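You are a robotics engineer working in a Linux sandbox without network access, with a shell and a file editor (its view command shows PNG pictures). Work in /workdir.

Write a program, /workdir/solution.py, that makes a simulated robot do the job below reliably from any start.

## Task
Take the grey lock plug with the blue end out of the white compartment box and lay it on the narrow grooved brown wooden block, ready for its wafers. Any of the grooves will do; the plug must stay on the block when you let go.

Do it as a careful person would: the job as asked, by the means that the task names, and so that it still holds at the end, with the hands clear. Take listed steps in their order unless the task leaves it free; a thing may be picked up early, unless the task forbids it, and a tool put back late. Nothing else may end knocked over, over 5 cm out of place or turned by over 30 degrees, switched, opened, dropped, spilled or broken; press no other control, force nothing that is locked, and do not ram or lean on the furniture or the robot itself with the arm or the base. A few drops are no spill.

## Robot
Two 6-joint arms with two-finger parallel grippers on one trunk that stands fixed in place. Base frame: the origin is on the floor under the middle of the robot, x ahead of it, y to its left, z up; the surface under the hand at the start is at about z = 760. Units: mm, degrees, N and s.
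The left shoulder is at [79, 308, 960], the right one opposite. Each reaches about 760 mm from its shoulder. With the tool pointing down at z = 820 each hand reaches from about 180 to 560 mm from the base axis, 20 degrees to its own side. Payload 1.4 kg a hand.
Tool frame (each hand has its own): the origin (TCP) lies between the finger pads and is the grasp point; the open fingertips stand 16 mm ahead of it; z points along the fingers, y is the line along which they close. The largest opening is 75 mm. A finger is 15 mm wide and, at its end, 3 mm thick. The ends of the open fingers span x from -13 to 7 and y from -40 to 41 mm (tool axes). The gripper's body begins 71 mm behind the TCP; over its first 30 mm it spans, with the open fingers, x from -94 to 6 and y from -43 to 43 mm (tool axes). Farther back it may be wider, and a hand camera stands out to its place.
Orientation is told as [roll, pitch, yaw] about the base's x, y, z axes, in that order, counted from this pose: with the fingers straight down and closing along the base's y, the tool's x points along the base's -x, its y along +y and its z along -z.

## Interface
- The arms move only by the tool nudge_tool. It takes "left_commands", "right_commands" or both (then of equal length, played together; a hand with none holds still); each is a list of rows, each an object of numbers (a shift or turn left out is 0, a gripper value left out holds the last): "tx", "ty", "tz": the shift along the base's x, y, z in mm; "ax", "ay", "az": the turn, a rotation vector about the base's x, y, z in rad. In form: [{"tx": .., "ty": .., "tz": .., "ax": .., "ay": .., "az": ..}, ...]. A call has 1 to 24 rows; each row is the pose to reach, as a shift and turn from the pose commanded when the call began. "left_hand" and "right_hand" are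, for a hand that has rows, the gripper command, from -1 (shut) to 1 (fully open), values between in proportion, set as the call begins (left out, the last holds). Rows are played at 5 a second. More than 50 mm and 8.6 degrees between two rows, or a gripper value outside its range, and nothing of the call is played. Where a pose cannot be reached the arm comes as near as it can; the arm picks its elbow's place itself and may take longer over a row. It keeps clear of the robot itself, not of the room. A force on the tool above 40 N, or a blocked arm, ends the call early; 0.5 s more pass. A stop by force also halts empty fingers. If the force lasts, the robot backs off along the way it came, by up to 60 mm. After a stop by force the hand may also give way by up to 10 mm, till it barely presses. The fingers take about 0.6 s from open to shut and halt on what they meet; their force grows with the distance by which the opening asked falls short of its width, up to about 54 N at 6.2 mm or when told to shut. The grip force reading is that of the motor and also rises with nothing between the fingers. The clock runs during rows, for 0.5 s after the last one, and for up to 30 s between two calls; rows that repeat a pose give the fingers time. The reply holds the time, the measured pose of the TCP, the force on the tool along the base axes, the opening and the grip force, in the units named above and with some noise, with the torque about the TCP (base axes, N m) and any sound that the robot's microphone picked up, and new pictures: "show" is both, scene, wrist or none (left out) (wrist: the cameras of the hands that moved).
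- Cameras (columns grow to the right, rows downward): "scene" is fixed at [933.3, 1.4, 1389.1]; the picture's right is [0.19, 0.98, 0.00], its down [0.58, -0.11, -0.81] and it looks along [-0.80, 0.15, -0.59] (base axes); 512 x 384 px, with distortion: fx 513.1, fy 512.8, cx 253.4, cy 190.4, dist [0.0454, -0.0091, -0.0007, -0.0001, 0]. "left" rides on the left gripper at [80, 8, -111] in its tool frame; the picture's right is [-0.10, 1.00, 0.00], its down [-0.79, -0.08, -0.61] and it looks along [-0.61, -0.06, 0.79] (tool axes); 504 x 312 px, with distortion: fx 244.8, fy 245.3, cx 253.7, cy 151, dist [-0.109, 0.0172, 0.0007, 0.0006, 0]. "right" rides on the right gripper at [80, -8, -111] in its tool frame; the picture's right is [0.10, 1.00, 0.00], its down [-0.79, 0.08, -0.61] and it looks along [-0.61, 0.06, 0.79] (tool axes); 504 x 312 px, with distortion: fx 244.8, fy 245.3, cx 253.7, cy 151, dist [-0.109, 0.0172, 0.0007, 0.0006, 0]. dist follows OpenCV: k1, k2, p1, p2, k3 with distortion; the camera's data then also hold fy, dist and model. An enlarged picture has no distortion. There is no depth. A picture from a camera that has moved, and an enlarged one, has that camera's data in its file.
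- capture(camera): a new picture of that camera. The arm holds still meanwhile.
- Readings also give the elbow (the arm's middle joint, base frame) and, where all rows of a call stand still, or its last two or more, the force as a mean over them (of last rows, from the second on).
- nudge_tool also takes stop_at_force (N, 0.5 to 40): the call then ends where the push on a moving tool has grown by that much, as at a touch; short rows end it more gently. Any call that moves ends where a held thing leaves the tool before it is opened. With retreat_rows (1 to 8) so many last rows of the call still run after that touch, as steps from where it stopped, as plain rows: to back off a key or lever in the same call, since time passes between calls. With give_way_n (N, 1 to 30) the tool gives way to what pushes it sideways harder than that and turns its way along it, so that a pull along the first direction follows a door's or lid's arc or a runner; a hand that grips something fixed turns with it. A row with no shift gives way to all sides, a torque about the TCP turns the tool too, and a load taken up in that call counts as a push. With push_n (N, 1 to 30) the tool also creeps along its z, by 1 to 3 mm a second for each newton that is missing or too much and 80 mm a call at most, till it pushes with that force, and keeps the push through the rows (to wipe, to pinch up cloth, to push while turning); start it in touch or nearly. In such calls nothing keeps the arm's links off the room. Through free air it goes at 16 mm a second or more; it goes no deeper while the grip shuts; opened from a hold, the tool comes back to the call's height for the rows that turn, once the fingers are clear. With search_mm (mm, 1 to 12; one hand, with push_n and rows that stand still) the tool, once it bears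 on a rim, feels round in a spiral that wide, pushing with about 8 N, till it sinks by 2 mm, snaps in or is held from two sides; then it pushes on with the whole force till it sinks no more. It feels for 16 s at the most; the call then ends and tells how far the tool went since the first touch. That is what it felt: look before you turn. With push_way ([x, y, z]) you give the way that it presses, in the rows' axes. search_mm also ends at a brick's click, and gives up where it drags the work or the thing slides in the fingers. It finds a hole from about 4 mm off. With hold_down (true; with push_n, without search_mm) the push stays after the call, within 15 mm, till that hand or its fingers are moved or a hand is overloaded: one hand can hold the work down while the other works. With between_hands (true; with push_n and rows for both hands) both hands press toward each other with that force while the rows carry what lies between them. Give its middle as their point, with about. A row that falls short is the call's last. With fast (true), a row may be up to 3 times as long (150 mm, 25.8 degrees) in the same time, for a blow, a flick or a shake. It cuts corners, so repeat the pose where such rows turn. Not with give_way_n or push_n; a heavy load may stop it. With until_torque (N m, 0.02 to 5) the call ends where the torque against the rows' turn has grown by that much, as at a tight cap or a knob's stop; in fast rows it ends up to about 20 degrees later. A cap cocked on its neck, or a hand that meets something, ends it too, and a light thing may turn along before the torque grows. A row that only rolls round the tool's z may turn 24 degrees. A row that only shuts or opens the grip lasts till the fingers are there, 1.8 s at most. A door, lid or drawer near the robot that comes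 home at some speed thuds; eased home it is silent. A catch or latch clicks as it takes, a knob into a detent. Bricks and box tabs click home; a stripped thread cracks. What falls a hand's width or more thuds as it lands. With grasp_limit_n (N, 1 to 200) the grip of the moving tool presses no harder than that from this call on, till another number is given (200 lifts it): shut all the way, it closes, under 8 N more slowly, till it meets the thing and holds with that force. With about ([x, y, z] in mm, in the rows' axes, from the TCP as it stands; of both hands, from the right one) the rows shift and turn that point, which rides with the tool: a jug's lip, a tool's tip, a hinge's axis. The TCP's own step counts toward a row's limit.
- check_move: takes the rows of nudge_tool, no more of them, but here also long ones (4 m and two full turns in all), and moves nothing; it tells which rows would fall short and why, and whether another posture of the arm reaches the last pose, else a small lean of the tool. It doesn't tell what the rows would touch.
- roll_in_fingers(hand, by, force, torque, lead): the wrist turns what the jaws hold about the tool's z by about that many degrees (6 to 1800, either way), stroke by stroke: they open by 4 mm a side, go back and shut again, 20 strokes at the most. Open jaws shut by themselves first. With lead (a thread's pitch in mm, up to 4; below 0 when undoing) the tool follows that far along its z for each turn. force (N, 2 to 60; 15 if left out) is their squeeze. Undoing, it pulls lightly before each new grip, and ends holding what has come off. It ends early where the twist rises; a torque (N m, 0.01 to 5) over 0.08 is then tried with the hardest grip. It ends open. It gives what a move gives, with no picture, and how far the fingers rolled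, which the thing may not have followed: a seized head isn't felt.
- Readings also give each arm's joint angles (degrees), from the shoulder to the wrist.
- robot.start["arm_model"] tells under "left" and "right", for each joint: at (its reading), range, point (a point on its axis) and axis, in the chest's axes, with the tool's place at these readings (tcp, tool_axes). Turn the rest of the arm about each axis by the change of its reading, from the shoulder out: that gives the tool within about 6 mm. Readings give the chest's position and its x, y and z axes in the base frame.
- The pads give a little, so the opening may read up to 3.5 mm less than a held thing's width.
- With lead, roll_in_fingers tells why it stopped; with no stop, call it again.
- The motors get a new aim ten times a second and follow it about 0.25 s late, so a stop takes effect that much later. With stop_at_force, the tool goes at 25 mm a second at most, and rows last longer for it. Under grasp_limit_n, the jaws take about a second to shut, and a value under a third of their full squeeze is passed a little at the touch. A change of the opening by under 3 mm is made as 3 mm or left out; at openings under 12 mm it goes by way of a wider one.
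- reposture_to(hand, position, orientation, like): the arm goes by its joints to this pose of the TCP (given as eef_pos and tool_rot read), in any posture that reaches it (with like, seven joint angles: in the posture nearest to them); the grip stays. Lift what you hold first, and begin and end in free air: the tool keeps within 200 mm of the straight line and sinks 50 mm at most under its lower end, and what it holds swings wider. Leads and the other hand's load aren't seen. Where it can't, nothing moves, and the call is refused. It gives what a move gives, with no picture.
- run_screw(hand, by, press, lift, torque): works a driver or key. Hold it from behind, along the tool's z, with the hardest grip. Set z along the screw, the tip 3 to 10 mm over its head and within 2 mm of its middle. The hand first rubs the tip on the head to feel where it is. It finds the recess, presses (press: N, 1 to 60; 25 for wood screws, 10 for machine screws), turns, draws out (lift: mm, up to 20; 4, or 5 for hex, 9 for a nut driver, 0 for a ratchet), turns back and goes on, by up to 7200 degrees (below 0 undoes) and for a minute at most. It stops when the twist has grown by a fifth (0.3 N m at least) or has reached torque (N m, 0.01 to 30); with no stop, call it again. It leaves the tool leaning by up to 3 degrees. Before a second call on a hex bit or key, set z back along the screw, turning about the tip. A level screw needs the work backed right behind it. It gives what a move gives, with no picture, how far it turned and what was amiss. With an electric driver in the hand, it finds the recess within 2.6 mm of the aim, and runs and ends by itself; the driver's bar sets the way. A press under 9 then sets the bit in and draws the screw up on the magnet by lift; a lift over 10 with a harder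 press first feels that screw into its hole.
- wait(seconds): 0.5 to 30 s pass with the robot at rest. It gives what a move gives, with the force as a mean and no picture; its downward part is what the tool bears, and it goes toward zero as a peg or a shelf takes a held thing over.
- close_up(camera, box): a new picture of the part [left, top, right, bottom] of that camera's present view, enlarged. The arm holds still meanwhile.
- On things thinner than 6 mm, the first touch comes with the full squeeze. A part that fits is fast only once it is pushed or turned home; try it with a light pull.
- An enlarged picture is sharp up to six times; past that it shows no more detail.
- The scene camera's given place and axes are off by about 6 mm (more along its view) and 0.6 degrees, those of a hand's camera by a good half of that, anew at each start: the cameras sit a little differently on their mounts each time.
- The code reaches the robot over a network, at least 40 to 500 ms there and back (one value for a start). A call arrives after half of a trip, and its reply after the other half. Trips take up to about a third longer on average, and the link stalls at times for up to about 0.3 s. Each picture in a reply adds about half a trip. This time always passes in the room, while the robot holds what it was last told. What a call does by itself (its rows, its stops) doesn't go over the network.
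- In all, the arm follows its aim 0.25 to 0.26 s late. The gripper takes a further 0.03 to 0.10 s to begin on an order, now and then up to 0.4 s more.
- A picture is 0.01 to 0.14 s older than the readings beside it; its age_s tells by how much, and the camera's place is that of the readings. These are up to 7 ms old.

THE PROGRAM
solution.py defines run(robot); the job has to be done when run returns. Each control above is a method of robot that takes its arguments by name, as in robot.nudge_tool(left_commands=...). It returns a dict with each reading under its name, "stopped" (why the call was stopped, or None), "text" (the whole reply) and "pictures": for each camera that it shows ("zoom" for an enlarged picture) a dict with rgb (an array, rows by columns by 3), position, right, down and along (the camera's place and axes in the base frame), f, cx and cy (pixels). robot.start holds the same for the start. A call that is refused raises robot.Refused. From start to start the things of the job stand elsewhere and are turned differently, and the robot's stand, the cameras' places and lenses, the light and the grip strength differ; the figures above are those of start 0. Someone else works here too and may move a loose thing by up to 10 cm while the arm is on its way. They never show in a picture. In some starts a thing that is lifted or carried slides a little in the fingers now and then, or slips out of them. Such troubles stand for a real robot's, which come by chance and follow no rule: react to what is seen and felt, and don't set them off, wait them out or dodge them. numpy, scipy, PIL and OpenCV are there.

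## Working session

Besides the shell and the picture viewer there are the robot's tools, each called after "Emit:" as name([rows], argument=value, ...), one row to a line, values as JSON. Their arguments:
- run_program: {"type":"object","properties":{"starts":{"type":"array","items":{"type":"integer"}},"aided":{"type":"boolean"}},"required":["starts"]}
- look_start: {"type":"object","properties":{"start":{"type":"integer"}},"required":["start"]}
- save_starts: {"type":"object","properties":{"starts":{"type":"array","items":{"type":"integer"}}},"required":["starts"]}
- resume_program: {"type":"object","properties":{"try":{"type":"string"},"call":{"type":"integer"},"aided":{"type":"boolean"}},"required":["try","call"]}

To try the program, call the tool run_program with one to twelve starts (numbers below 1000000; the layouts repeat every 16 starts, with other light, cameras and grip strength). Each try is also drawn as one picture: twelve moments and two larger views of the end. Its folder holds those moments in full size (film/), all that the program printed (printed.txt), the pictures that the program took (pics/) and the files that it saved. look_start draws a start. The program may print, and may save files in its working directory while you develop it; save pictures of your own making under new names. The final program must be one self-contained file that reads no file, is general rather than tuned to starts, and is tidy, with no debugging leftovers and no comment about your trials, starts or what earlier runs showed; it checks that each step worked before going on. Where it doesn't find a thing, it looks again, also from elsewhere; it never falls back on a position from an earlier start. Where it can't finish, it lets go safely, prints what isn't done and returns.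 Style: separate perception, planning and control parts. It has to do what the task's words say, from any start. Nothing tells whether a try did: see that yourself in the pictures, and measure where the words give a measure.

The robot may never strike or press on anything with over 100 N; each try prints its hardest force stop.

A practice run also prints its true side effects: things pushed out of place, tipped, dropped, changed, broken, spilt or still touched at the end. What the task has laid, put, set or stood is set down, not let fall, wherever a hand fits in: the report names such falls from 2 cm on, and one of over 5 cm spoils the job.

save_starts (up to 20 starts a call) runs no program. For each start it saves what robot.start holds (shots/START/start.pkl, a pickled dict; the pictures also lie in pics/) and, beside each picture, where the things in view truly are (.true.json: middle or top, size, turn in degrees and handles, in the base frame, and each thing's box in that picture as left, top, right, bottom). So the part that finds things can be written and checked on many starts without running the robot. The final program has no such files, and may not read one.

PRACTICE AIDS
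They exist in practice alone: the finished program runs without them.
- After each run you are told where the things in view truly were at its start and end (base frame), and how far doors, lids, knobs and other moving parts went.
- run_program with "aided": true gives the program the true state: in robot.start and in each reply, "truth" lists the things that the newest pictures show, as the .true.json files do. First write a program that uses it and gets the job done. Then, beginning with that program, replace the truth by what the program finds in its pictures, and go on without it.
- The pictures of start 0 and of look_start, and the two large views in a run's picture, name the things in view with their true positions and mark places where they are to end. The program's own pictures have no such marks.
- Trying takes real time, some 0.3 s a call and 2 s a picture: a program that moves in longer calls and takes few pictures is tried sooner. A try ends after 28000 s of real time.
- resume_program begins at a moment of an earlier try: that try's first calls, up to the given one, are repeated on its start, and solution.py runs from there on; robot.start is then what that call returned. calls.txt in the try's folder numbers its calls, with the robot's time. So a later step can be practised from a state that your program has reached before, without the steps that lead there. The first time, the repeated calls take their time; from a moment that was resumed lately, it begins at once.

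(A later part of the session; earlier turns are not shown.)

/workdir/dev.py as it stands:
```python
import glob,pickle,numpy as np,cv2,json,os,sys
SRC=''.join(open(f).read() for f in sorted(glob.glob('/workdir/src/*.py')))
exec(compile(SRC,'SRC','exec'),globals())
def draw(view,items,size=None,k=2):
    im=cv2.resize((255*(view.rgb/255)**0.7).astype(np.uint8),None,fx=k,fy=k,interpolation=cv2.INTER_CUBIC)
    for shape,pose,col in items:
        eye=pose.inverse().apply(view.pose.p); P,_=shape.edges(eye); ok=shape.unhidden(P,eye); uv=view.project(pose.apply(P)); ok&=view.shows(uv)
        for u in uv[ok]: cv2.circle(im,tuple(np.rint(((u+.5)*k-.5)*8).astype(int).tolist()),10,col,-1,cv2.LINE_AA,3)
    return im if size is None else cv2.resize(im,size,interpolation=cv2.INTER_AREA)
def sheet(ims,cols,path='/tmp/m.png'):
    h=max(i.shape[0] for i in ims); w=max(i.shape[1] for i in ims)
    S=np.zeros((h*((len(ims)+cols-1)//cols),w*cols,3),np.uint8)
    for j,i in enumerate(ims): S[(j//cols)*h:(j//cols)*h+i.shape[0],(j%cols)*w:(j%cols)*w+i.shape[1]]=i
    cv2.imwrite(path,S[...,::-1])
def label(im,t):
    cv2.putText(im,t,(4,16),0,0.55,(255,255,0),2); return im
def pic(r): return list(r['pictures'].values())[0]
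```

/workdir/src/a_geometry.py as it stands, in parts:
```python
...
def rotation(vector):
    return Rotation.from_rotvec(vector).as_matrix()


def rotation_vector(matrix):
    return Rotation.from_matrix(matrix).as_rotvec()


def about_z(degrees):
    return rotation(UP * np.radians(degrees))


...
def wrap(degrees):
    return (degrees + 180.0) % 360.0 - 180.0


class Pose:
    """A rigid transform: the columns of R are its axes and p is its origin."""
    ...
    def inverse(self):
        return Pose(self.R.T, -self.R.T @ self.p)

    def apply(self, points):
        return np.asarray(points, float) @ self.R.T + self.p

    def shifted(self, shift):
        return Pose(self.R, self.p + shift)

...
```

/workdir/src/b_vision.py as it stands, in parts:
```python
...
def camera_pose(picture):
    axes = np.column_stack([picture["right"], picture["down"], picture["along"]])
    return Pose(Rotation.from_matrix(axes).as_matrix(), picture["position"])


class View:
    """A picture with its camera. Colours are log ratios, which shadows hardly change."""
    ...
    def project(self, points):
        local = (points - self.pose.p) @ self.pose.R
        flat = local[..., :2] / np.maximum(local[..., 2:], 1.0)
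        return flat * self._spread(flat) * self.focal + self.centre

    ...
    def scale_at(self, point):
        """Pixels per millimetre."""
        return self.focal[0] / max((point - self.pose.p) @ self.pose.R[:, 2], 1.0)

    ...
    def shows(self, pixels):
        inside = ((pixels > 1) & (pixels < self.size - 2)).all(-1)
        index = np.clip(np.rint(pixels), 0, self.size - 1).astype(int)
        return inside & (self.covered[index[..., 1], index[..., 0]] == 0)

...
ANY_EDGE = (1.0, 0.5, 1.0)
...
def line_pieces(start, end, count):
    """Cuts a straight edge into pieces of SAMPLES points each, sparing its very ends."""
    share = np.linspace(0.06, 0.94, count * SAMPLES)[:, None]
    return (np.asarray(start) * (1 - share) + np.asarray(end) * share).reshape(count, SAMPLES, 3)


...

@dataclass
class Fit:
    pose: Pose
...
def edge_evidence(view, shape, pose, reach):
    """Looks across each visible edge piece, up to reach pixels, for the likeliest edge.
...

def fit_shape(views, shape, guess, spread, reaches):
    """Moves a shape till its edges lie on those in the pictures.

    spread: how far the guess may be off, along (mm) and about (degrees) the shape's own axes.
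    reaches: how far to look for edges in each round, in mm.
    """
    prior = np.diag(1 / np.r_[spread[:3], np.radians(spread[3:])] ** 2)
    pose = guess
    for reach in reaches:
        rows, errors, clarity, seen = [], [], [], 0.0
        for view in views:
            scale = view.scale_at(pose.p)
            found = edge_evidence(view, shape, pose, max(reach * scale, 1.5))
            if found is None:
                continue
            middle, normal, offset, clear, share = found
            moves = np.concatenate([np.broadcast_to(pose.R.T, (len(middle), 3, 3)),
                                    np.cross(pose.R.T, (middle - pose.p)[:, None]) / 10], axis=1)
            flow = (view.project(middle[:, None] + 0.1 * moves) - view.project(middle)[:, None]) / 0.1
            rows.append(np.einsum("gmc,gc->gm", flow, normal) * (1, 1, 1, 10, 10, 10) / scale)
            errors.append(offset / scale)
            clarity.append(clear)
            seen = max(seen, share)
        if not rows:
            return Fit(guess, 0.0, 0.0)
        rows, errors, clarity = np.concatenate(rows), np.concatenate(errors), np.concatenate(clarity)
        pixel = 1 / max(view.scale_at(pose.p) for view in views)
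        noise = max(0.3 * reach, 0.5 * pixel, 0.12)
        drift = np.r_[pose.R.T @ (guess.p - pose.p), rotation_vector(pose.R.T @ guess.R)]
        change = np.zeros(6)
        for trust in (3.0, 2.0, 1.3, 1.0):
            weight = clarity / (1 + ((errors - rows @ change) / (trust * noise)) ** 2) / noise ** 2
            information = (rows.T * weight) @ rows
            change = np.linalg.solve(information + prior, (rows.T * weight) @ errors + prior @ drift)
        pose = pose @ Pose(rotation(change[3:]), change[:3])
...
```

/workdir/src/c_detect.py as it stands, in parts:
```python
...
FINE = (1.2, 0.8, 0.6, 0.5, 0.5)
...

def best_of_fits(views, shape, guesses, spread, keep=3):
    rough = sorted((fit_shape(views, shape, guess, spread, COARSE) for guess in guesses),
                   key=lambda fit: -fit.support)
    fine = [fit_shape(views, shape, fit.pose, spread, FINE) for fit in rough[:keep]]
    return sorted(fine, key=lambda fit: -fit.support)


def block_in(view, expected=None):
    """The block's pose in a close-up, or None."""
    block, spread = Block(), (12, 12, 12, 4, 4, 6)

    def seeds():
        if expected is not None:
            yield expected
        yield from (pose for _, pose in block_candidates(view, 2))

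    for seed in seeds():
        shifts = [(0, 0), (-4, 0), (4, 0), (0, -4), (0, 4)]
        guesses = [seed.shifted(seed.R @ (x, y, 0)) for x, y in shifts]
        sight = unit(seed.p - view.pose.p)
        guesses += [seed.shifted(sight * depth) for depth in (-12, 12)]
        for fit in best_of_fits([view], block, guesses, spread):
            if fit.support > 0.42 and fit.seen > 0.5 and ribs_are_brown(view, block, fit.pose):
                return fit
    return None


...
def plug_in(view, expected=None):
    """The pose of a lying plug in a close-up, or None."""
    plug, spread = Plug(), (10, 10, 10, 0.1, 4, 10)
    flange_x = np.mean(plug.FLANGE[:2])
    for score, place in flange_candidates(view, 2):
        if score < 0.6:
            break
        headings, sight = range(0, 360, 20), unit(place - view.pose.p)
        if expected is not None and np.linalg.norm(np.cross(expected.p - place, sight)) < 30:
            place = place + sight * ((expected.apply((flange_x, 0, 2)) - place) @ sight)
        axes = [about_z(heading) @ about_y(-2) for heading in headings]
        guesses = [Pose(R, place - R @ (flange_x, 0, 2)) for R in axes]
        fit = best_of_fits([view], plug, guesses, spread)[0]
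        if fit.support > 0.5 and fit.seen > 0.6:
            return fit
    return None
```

View /tmp/m.png

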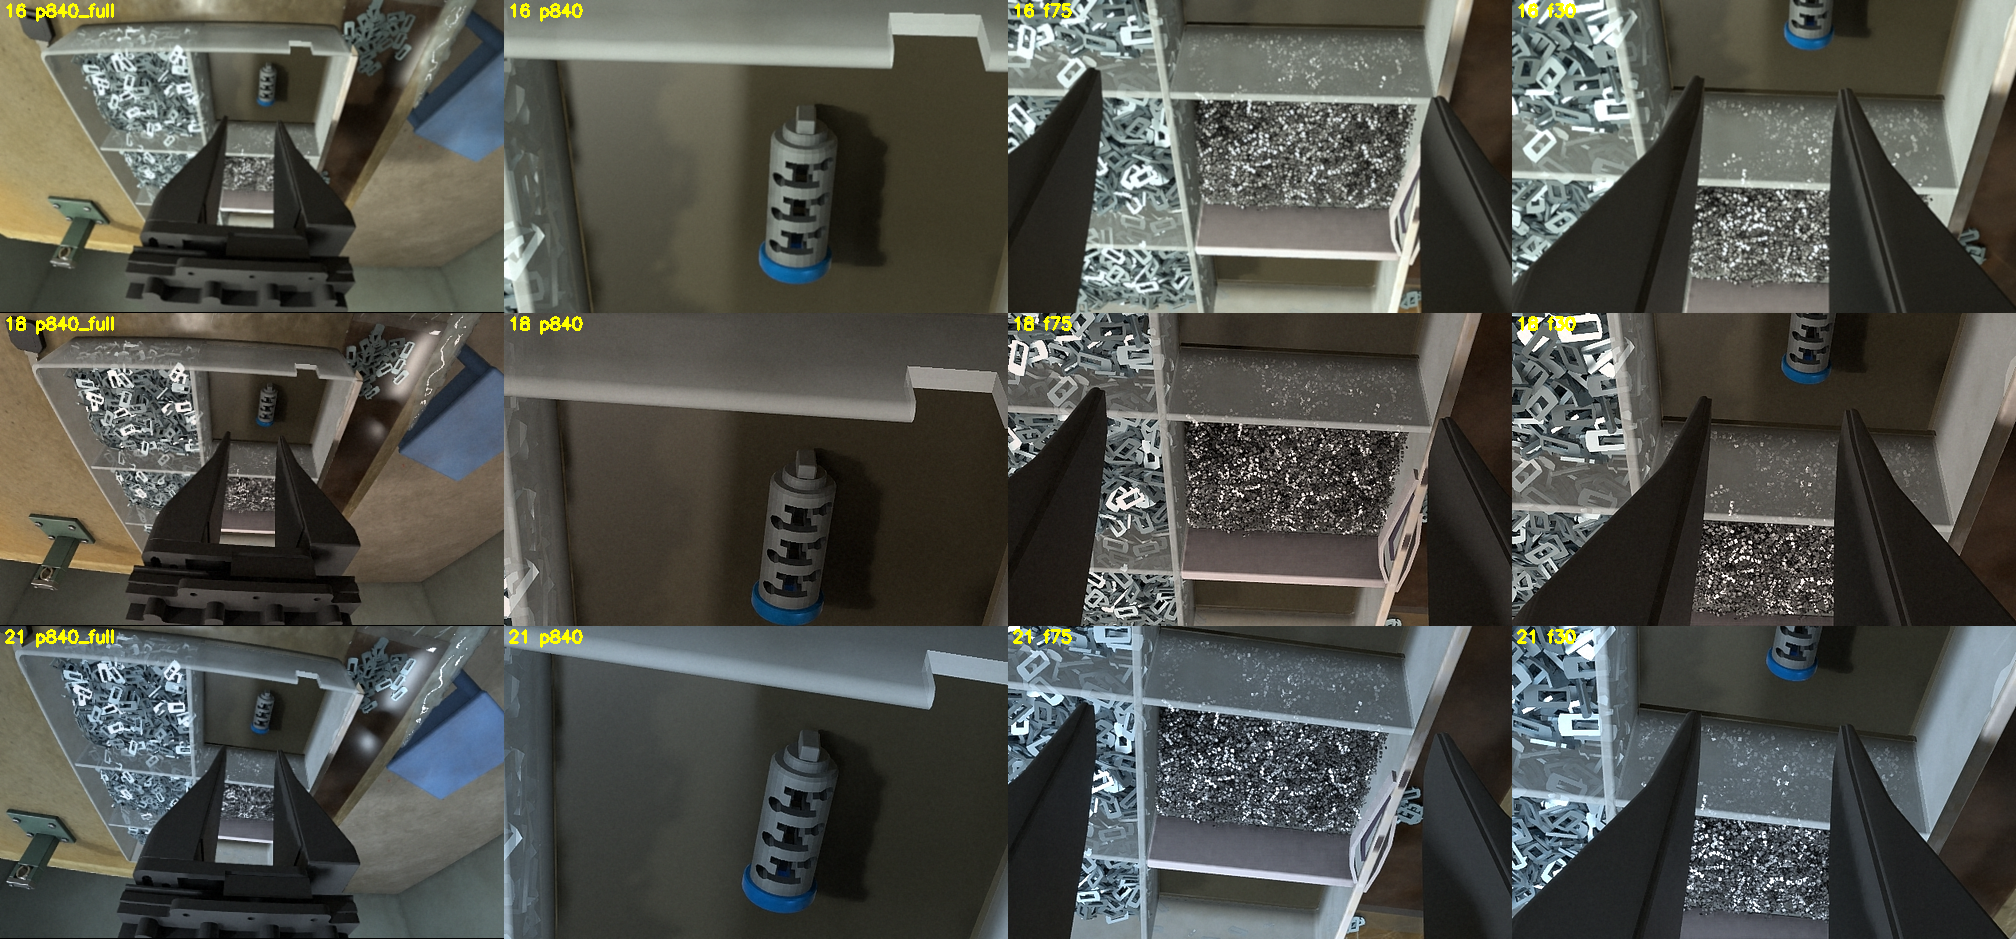

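```bash
cd /workdir; cat > /tmp/a.py <<'E'
exec(open('/workdir/dev.py').read())
log=pickle.load(open('runs/004_start0/log.pkl','rb'))
for x in log:
    print(x[0] if isinstance(x,tuple) else type(x), [k for k in x[1] if k in('state','pictures','right_opening')], x[1].get('right_opening'), (x[1].get('state') or {}).get('right_opening'))
for s in range(16):
    t=json.load(open(glob.glob(f'shots/{s}/pics/*scene*.true.json')[0]))['things']
    d={x['name']:x for x in t}
    if s==0: print([ (x['name'],x['centre'],x.get('size'),x.get('yaw')) for x in t if 'key' not in x['name']])
    b=d['grooved block']; p=d.get('lock plug'); 
    rel=about_z(-45)@(np.array(b['centre'])-p['centre'])
    print(s,p['centre'][:2],b['centre'],b['yaw'],'rel',rel[:2].round(),'relyaw',wrap(2*(b['yaw']-45))/2,'dR',np.hypot(b['centre'][0]-79,b['centre'][1]+308).round(),'dL',np.hypot(b['centre'][0]-79,b['centre'][1]-308).round())
for s in (18,20,21):
    log=dict(pickle.load(open(f'runs/006_start{s}/log.pkl','rb')))
    for n,r in log.items():
        for x in r.get('truth') or []:
            if x['name']=='grooved block' and n in('sb','b812','b812_full'): print(s,n,x['centre'],x['yaw'])
E
python /tmp/a.py
```

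```text
s1 ['pictures'] None None
s1z ['pictures'] None None
s2 ['pictures'] None None
s2z ['pictures'] None None
s3 ['pictures'] None None
s3z ['pictures'] None None
s4 ['pictures'] None None
s4z ['pictures'] None None
f-1 ['pictures'] None None
f-0.7 ['pictures'] None None
f-0.4 ['pictures'] None None
f0 ['pictures'] None None
f0.5 ['pictures'] None None
f1 ['pictures'] None None
[('lock plug', [380.0, -23.0, 770.0], [33.0, 14.0, 14.0], -135.0), ('grooved block', [288.0, -125.0, 769.0], [22.0, 100.0, 18.0], 31.0)]
0 [380.0, -23.0] [288.0, -125.0, 769.0] 31.0 rel [-137.   -7.] relyaw -14.0 dR 278.0 dL 481.0
1 [450.0, 48.0] [380.0, -40.0, 769.0] 110.0 rel [-112.  -13.] relyaw 65.0 dR 403.0 dL 460.0
2 [415.0, 12.0] [356.0, -123.0, 769.0] 52.0 rel [-137.  -54.] relyaw 7.0 dR 333.0 dL 512.0
3 [415.0, 12.0] [326.0, -76.0, 769.0] 26.0 rel [-125.    1.] relyaw -19.0 dR 339.0 dL 457.0
4 [415.0, 12.0] [275.0, -52.0, 769.0] 29.0 rel [-144.   54.] relyaw -16.0 dR 322.0 dL 410.0
5 [415.0, 12.0] [267.0, -54.0, 769.0] 47.0 rel [-151.   58.] relyaw 2.0 dR 316.0 dL 408.0
6 [450.0, -23.0] [326.0, -87.0, 769.0] -95.0 rel [-133.   42.] relyaw 40.0 dR 331.0 dL 466.0
7 [415.0, 12.0] [313.0, -42.0, 769.0] -125.0 rel [-110.   34.] relyaw 10.0 dR 354.0 dL 421.0
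8 [450.0, 48.0] [412.0, -97.0, 769.0] -154.0 rel [-129.  -76.] relyaw -19.0 dR 394.0 dL 524.0
9 [415.0, 12.0] [310.0, -53.0, 769.0] -52.0 rel [-120.   28.] relyaw 83.0 dR 344.0 dL 429.0
10 [450.0, 48.0] [383.0, -53.0, 769.0] 177.0 rel [-119.  -24.] relyaw -48.0 dR 397.0 dL 472.0
11 [380.0, -23.0] [338.0, -190.0, 769.0] 59.0 rel [-148.  -88.] relyaw 14.0 dR 285.0 dL 561.0
12 [415.0, 12.0] [217.0, -59.0, 769.0] -47.0 rel [-190.   90.] relyaw 88.0 dR 285.0 dL 392.0
13 [450.0, 48.0] [305.0, 23.0, 770.0] -177.0 rel [-120.   85.] relyaw -42.0 dR 401.0 dL 364.0
14 [450.0, -23.0] [202.0, -106.0, 771.0] -32.0 rel [-234.  117.] relyaw -77.0 dR 237.0 dL 432.0
15 [450.0, -23.0] [402.0, -159.0, 769.0] -125.0 rel [-130.  -62.] relyaw 10.0 dR 356.0 dL 568.0
18 sb [356.0, -123.0, 769.0] 52.0
18 b812_full [441.0, -130.0, 769.0] 51.0
18 b812 [441.0, -130.0, 769.0] 51.0
20 sb [275.0, -52.0, 769.0] 29.0
20 b812_full [327.0, -77.0, 769.0] 29.0
20 b812 [327.0, -77.0, 769.0] 29.0
21 sb [267.0, -54.0, 769.0] 47.0
21 b812_full [322.0, -47.0, 769.0] 45.0
21 b812 [322.0, -47.0, 769.0] 45.0
```

```bash
cd /workdir; cat > /tmp/a.py <<'E'
exec(open('/workdir/dev.py').read())
log=dict(pickle.load(open('runs/004_start0/log.pkl','rb')))
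ims=[]
for n in ('f-0.7','f0','f1'):
    p=pic(log[n]); print(n,p['f'],p['cx'],p['cy'],p['rgb'].shape)
    ims.append(cv2.resize((255*(p['rgb']/255)**0.5).astype(np.uint8),None,fx=2,fy=2,interpolation=cv2.INTER_CUBIC))
log=dict(pickle.load(open('runs/006_start17/log.pkl','rb')))
p=pic(log['f30']); ims.append(cv2.resize((255*(p['rgb']/255)**0.5).astype(np.uint8),None,fx=2,fy=2,interpolation=cv2.INTER_CUBIC))
sheet(ims,2)
E
python /tmp/a.py
```

```text
f-0.7 670.3 262.7 173.3 (313, 504, 3)
f0 670.3 262.7 173.3 (313, 504, 3)
f1 670.3 262.7 173.3 (313, 504, 3)
```

View /tmp/m.png

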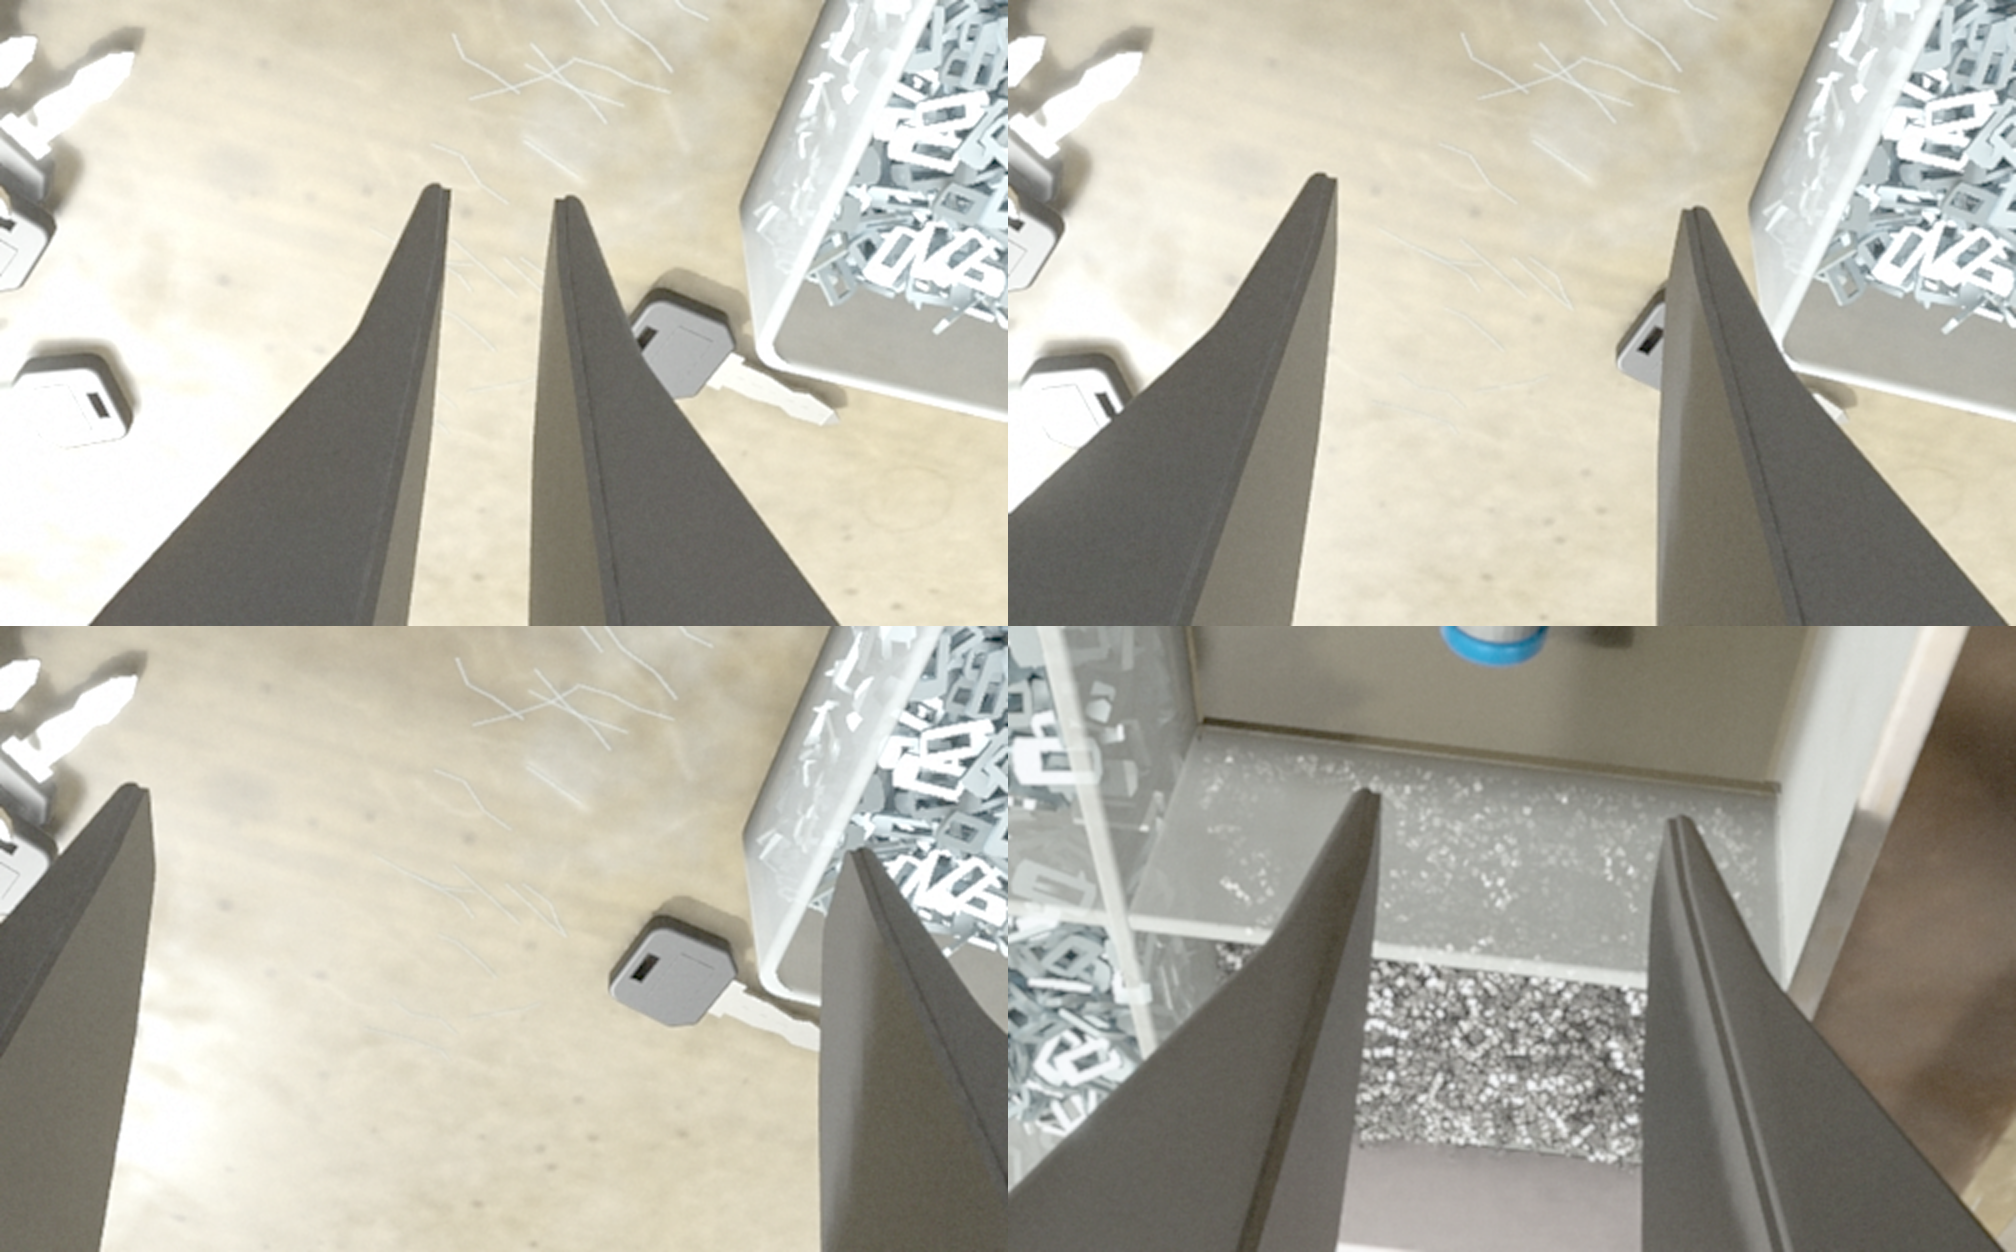

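```bash
cd /workdir; python - <<'E'
s=open('src/b_vision.py').read()
s=s.replace('''@dataclass
class Fit:''','''class Fingers(Shape):
    """Both fingers at a given opening, in the tool frame."""

    # Cuts across a finger: z, the least x and the thickness. Its flat side is at x = FLAT.
    CUTS = ((16.0, -7.5, 2.8), (-12.0, -32.0, 8.0), (-35.0, -53.0, 17.0), (-52.0, -92.0, 24.0))
    FLAT = 7.0

    def __init__(self, opening):
        self.corners = np.array([[[(x, side * (opening / 2 + out), z) for x in (self.FLAT, least)
                                   for out in (0.0, thickness)]
                                  for z, least, thickness in self.CUTS] for side in (-1, 1)])

    def parts(self):
        return [finger[k:k + 2].reshape(-1, 3) for finger in self.corners for k in range(len(self.CUTS) - 1)]

    def edges(self, eye):
        pieces = []
        for finger in self.corners:
            flat_in, flat_out, back_in = (finger[:, k] for k in range(3))
            pieces += [line_pieces(flat_in[0], flat_out[0], 1)] * 2
            pieces += [line_pieces(flat_in[0], back_in[0], 2), line_pieces(back_in[0], back_in[1], 4),
                       line_pieces(flat_out[0], flat_out[1], 4), line_pieces(flat_out[1], flat_out[2], 4)]
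        pieces = np.concatenate(pieces)
        return pieces, np.tile(ANY_EDGE, (len(pieces), 1))

    def unhidden(self, points, eye):
        return np.ones(points.shape[:-1], bool)


@dataclass
class Fit:''')
open('src/b_vision.py','w').write(s)
E
cat > /tmp/a.py <<'E'
exec(open('/workdir/dev.py').read())
def tool(st,side='right'): return Pose(Rotation.from_euler('xyz',st[side+'_tool_rot'],degrees=True).as_matrix()@FINGERS_DOWN,st[side+'_eef_pos'])
st=pickle.load(open('shots/0/start.pkl','rb'))
MOUNT=tool(st).inverse()@camera_pose(st['pictures']['right']); print(MOUNT.p,MOUNT.R)
st=pickle.load(open('shots/5/start.pkl','rb'))
M2=tool(st).inverse()@camera_pose(st['pictures']['right']); print(M2.p,M2.R)
D=[]
log=dict(pickle.load(open('runs/004_start0/log.pkl','rb')))
for n,o in (('f-0.7',11.25),('f0',37.5),('f0.5',56.25),('f1',75)): D.append((0,View(pic(log[n]),MOUNT),o))
for s in range(16,24):
    log=dict(pickle.load(open(f'runs/006_start{s}/log.pkl','rb')))
    for n in ('f75','f30'): D.append((s,View(pic(log[n]),MOUNT),log[n]['state']['right_opening']))
I=Pose(np.eye(3),np.zeros(3)); ims=[]
for s,v,o in D:
    gs=[I.shifted(MOUNT.R@(a,b,0)) for a in(-4,0,4) for b in (-4,0,4)]
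    f=best_of_fits([v],Fingers(o),gs,(4,4,4,.4,.4,.4))[0]
    print(s,o,round(f.support,2),(MOUNT.R.T@f.pose.p).round(2),np.degrees(MOUNT.R.T@rotation_vector(f.pose.R)).round(2))
    ims.append(draw(v,[(Fingers(o),f.pose,(255,0,0))]))
sheet([ims[i] for i in (0,3,6,7)],2)
E
python /tmp/a.py
```

```text
[  80.11379259   -7.83293649 -110.85289957] [[ 9.73454154e-02 -7.86608419e-01 -6.09730322e-01]
 [ 9.95250649e-01  7.68589483e-02  5.97398402e-02]
 [-1.28629954e-04 -6.12649898e-01  7.90354405e-01]]
[  81.00719207   -7.83502014 -110.61413694] [[ 0.09676759 -0.7868949  -0.60945258]
 [ 0.99530641  0.07717659  0.05838606]
 [ 0.00109178 -0.61224194  0.79066973]]
0 11.25 0.79 [-3.18  2.71 -0.08] [-0.59 -0.01  0.09]
0 37.5 0.75 [-3.19  2.7  -0.13] [-0.6  -0.16  0.16]
0 56.25 0.7 [-3.16  2.86 -1.29] [-0.47 -0.28  0.16]
0 75 0.64 [-3.14  3.02 -1.81] [ 0.24 -0.13  0.19]
16 75.0 0.67 [-1.13 -0.77  5.84] [ 0.21 -0.08 -0.24]
16 30.6 0.7 [-1.27 -0.64  4.16] [-0.15 -0.19 -0.39]
17 74.9 0.66 [-3.58  1.54  3.96] [ 0.21 -0.47  1.19]
17 30.2 0.69 [-1.63  1.63 -3.2 ] [-0.51 -0.28 -0.06]
18 75.0 0.71 [0.26 0.97 4.19] [-0.03 -0.03 -0.05]
18 29.7 0.72 [0.2  0.88 3.98] [-0.72  0.   -0.36]
19 75.0 0.63 [-2.73  2.68  4.28] [ 0.14 -0.36  0.52]
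19 30.2 0.72 [-0.09  3.5  -5.7 ] [-0.44  0.2  -0.13]
20 75.1 0.67 [-3.77  1.67  3.65] [ 0.15 -0.26 -0.21]
20 30.3 0.76 [-3.92  1.58  3.05] [-0.61 -0.05 -0.45]
21 74.9 0.71 [-1.45  1.95  1.09] [ 0.08 -0.03 -0.22]
21 30.6 0.73 [-1.41  1.38  2.85] [-0.14 -0.55  0.21]
22 75.0 0.63 [-4.29 -1.95  4.02] [-0.11 -0.74  0.64]
22 30.0 0.74 [-2.25 -1.38 -3.33] [-0.51 -0.57 -0.03]
23 74.9 0.61 [-4.11  1.78  1.33] [ 0.11 -0.22 -0.24]
23 29.8 0.69 [-4.26  1.66  1.76] [-0.5  -0.06 -0.06]
```

View /tmp/m.png

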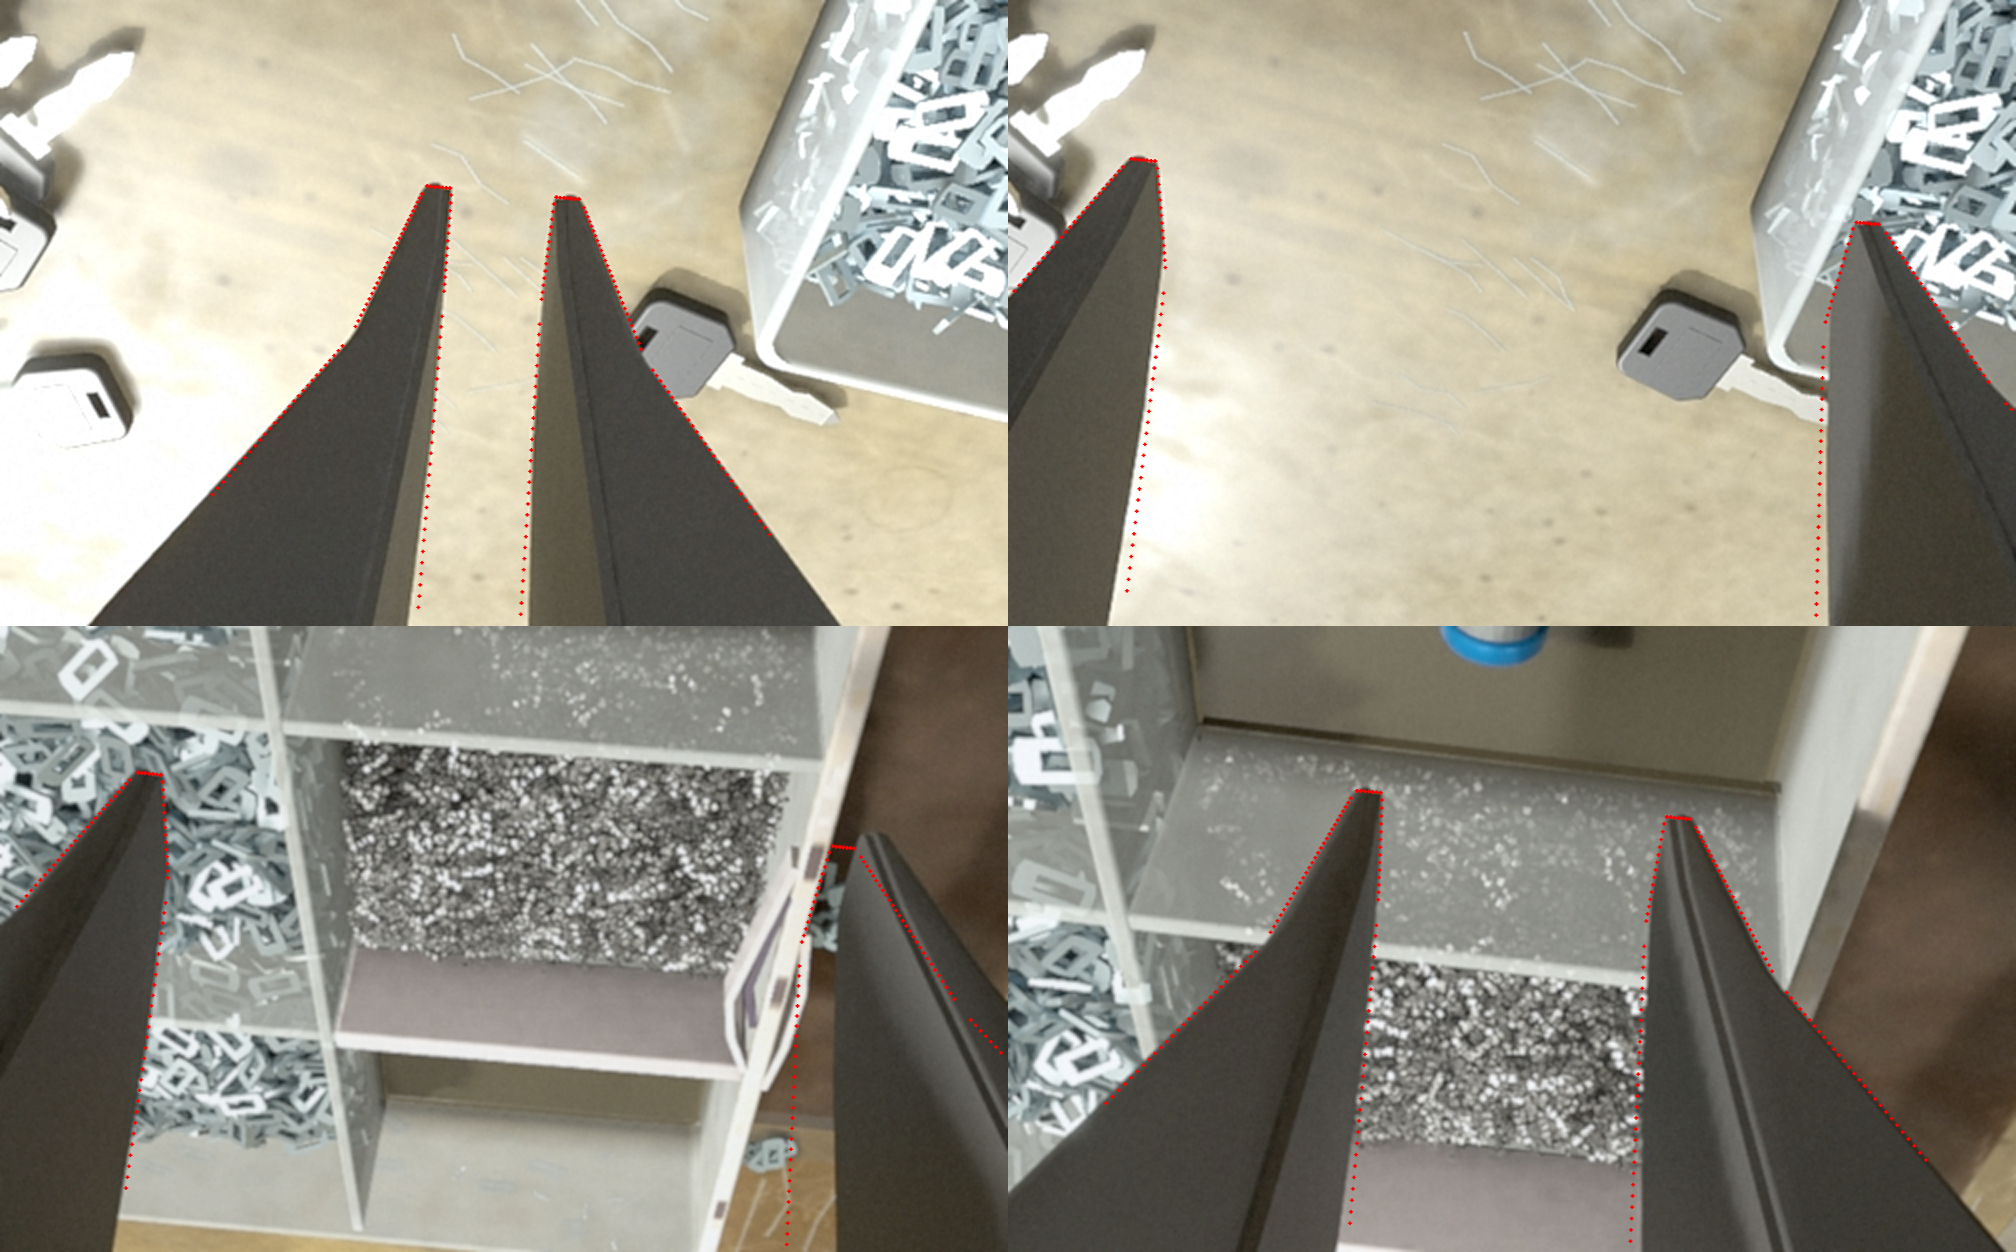

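```bash
cd /workdir; python - <<'E'
s=open('src/b_vision.py').read()
a=s.index('    # Cuts across a finger'); b=s.index('    def parts(self)')
s=s[:a]+'''    # Cuts across a finger: z, its least x, and how far its inner and outer faces lie beyond the opening.
    CUTS = ((16.0, -7.5, 0.0, 2.8), (-12.0, -32.0, 0.9, 8.0), (-35.0, -53.0, 1.6, 17.0), (-52.0, -92.0, 2.0, 24.0))
    FLAT_X = 7.0

    def __init__(self, opening):
        self.corners = np.array([[[(x, side * (opening / 2 + out), z) for x in (self.FLAT_X, least) for out in faces]
                                  for z, least, *faces in self.CUTS] for side in (-1, 1)])

'''+s[b:]
s=s.replace('def fit_shape(views, shape, guess, spread, reaches):','def fit_shape(sightings, guess, spread, reaches):')
s=s.replace('''    spread: how far the guess''','''    sightings: pairs of a view and the shape as it was then.
    spread: how far the guess''')
s=s.replace("        for view in views:\n            scale","        for view, shape in sightings:\n            scale")
s=s.replace("max(view.scale_at(pose.p) for view in views)","max(view.scale_at(pose.p) for view, _ in sightings)")
open('src/b_vision.py','w').write(s)
s=open('src/c_detect.py').read()
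s=s.replace('def best_of_fits(views, shape, guesses','def best_of_fits(sightings, guesses').replace('fit_shape(views, shape,','fit_shape(sightings,').replace('best_of_fits([view], block,','best_of_fits([(view, block)],').replace('best_of_fits([view], plug,','best_of_fits([(view, plug)],')
open('src/c_detect.py','w').write(s)
E
cat > /tmp/f.py <<'E'
exec(open('/workdir/dev.py').read())
from scipy.optimize import least_squares
def tool(st,side='right'): return Pose(Rotation.from_euler('xyz',st[side+'_tool_rot'],degrees=True).as_matrix()@FINGERS_DOWN,st[side+'_eef_pos'])
st=pickle.load(open('shots/0/start.pkl','rb'))
MOUNT=tool(st).inverse()@camera_pose(st['pictures']['right'])
D={}
log=dict(pickle.load(open('runs/004_start0/log.pkl','rb')))
D[0]=[(View(pic(log[n]),MOUNT),o) for n,o in (('f-0.7',11.25),('f0',37.5),('f0.5',56.25),('f1',75))]
for s in range(16,24):
    log=dict(pickle.load(open(f'runs/006_start{s}/log.pkl','rb')))
    M=tool(log['f75']['state']).inverse()@camera_pose(pic(log['f75']))
    D[s]=[(View(pic(log[n]),M),o) for n,o in (('f75',75),('f30',30))]
I=Pose(np.eye(3),np.zeros(3)); SP=(4,4,4,.4,.4,.4)
def sg(s): return [(v,Fingers(o)) for v,o in D[s]]
gs=[I.shifted(MOUNT.R@(a,b,c)) for a in(-4,0,4) for b in (-4,0,4) for c in (-4,0,4)]
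F={s:best_of_fits(sg(s),gs,SP)[0] for s in D}
def show():
    for s,f in F.items():
        ind=[fit_shape([x],f.pose,SP,FINE) for x in sg(s)]
        print(s,round(f.support,2),(MOUNT.R.T@f.pose.p).round(2),np.degrees(MOUNT.R.T@rotation_vector(f.pose.R)).round(2),[round((MOUNT.R.T@g.pose.p)[2],1) for g in ind])
show()
C0=np.array(Fingers.CUTS); idx=[(0,1),(0,2),(0,3),(1,0),(1,2),(1,3),(2,3)]
for it in range(4):
    # gather edge points in pixels, then bundle adjust
    obs=[]
    for s in D:
        for v,o in D[s]:
            sh=Fingers(o); P,_=sh.edges(None); mid=P[:,3]; uv=v.project(F[s].pose.apply(mid)); ok=v.shows(v.project(F[s].pose.apply(P))).all(1)
            m,nrm,off,cl,_=edge_evidence(v,sh,F[s].pose,3.0)
            for mm,nn,oo,cc in zip(m,nrm,off,cl):
                k=np.argmin(np.linalg.norm(F[s].pose.apply(mid)-mm,axis=1))
                if ok[k]: obs.append((s,v,o,k,v.project(mm)+nn*oo,nn,cc))
    keys=list(D); groups={}
    for ob in obs: groups.setdefault((ob[0],id(ob[1])),[]).append(ob)
    def res(x):
        C=C0.copy()
        for (i,j),val in zip(idx,x): C[i,j]=val
        Fingers.CUTS=tuple(map(tuple,C)); out=[]
        for g in groups.values():
            s,v,o=g[0][:3]; z=x[len(idx)+6*keys.index(s):][:6]; pose=Pose(rotation(np.radians(z[3:])),z[:3])
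            mid=Fingers(o).edges(None)[0][:,3][[ob[3] for ob in g]]
            out.append(((v.project(pose.apply(mid))-[ob[4] for ob in g])*[ob[5] for ob in g]).sum(1)*np.sqrt([ob[6] for ob in g])/0.4)
        z=x[len(idx):].reshape(-1,6); out.append((z/np.array(SP)).ravel())
        return np.concatenate(out)
    x0=np.r_[[Fingers.CUTS[i][j] for i,j in idx],np.concatenate([np.r_[F[s].pose.p,np.degrees(rotation_vector(F[s].pose.R))] for s in keys])]
    r=least_squares(res,x0,loss='soft_l1',max_nfev=15); res(r.x); print(np.round(Fingers.CUTS,2).tolist(),np.std(r.fun))
    F={s:fit_shape(sg(s),F[s].pose,SP,FINE) for s in D}
F={s:best_of_fits(sg(s),gs,SP)[0] for s in D}
show()
sheet([draw(v,[(Fingers(o),F[s].pose,(255,0,0))]) for s in (17,19) for v,o in D[s]],2)
E
time python /tmp/f.py
```

```text
0 0.8 [-3.14  2.89 -1.47] [-0.5  -0.15  0.17] [np.float64(1.6), np.float64(-0.1), np.float64(-1.4), np.float64(-2.0)]
16 0.72 [-0.9  -1.43  4.54] [-0.65 -0.18 -0.29] [np.float64(4.9), np.float64(2.7)]
17 0.73 [-2.12  2.15 -3.19] [-0.63  0.2   0.12] [np.float64(-2.9), np.float64(-4.0)]
18 0.76 [-0.64  0.64  3.5 ] [-0.46 -0.17 -0.14] [np.float64(3.2), np.float64(4.9)]
19 0.76 [ 0.74  2.49 -6.88] [-0.72  0.35 -0.04] [np.float64(-6.7), np.float64(-7.3)]
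20 0.77 [-2.97  1.33  3.32] [-0.77 -0.02 -0.28] [np.float64(3.5), np.float64(2.0)]
21 0.75 [-0.82  0.82  0.24] [-0.94 -0.2  -0.3 ] [np.float64(0.5), np.float64(-0.9)]
22 0.76 [-1.65 -1.25 -3.27] [-0.58 -0.09 -0.3 ] [np.float64(-3.0), np.float64(-3.3)]
23 0.71 [-4.17  1.82  2.74] [-0.37  0.05 -0.35] [np.float64(1.7), np.float64(3.9)]
[[16.0, -5.68, 0.04, 2.69], [-11.52, -32.0, 1.14, 7.69], [-35.0, -53.0, 1.6, 17.47], [-52.0, -92.0, 2.0, 24.0]] 1.6112074234636082
[[16.0, -4.99, 0.02, 2.7], [-11.47, -32.0, 1.13, 7.65], [-35.0, -53.0, 1.6, 17.49], [-52.0, -92.0, 2.0, 24.0]] 1.4938791074528912
[[16.0, -4.89, 0.02, 2.73], [-11.47, -32.0, 1.13, 7.64], [-35.0, -53.0, 1.6, 17.48], [-52.0, -92.0, 2.0, 24.0]] 1.4800554832491315
[[16.0, -4.87, 0.01, 2.72], [-11.48, -32.0, 1.12, 7.65], [-35.0, -53.0, 1.6, 17.48], [-52.0, -92.0, 2.0, 24.0]] 1.476276085220567
0 0.86 [-3.16  2.9  -1.5 ] [-0.13 -0.11  0.19] [np.float64(-0.0), np.float64(0.0), np.float64(-1.2), np.float64(-1.9)]
16 0.82 [-0.93 -1.53  5.11] [-0.35 -0.18 -0.32] [np.float64(5.2), np.float64(3.7)]
17 0.81 [-2.07  1.94 -2.31] [-0.68 -0.07 -0.09] [np.float64(-2.1), np.float64(-3.8)]
18 0.82 [-0.61  0.59  3.57] [-0.26 -0.33 -0.14] [np.float64(3.5), np.float64(5.2)]
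19 0.82 [ 0.7   2.35 -6.16] [-0.32  0.38 -0.13] [np.float64(-6.1), np.float64(-6.8)]
20 0.82 [-3.05  0.99  4.16] [-0.22 -0.01 -0.54] [np.float64(4.3), np.float64(2.6)]
21 0.79 [-0.82  0.76  0.45] [-0.51 -0.12 -0.34] [np.float64(0.6), np.float64(-0.6)]
22 0.85 [-1.67 -1.35 -2.81] [-0.25 -0.14 -0.28] [np.float64(-2.8), np.float64(-3.1)]
23 0.8 [-4.13  1.84  2.54] [-0.17 -0.16 -0.32] [np.float64(2.4), np.float64(4.1)]
real	0m9.581s
user	0m11.555s
sys	0m0.131s
```

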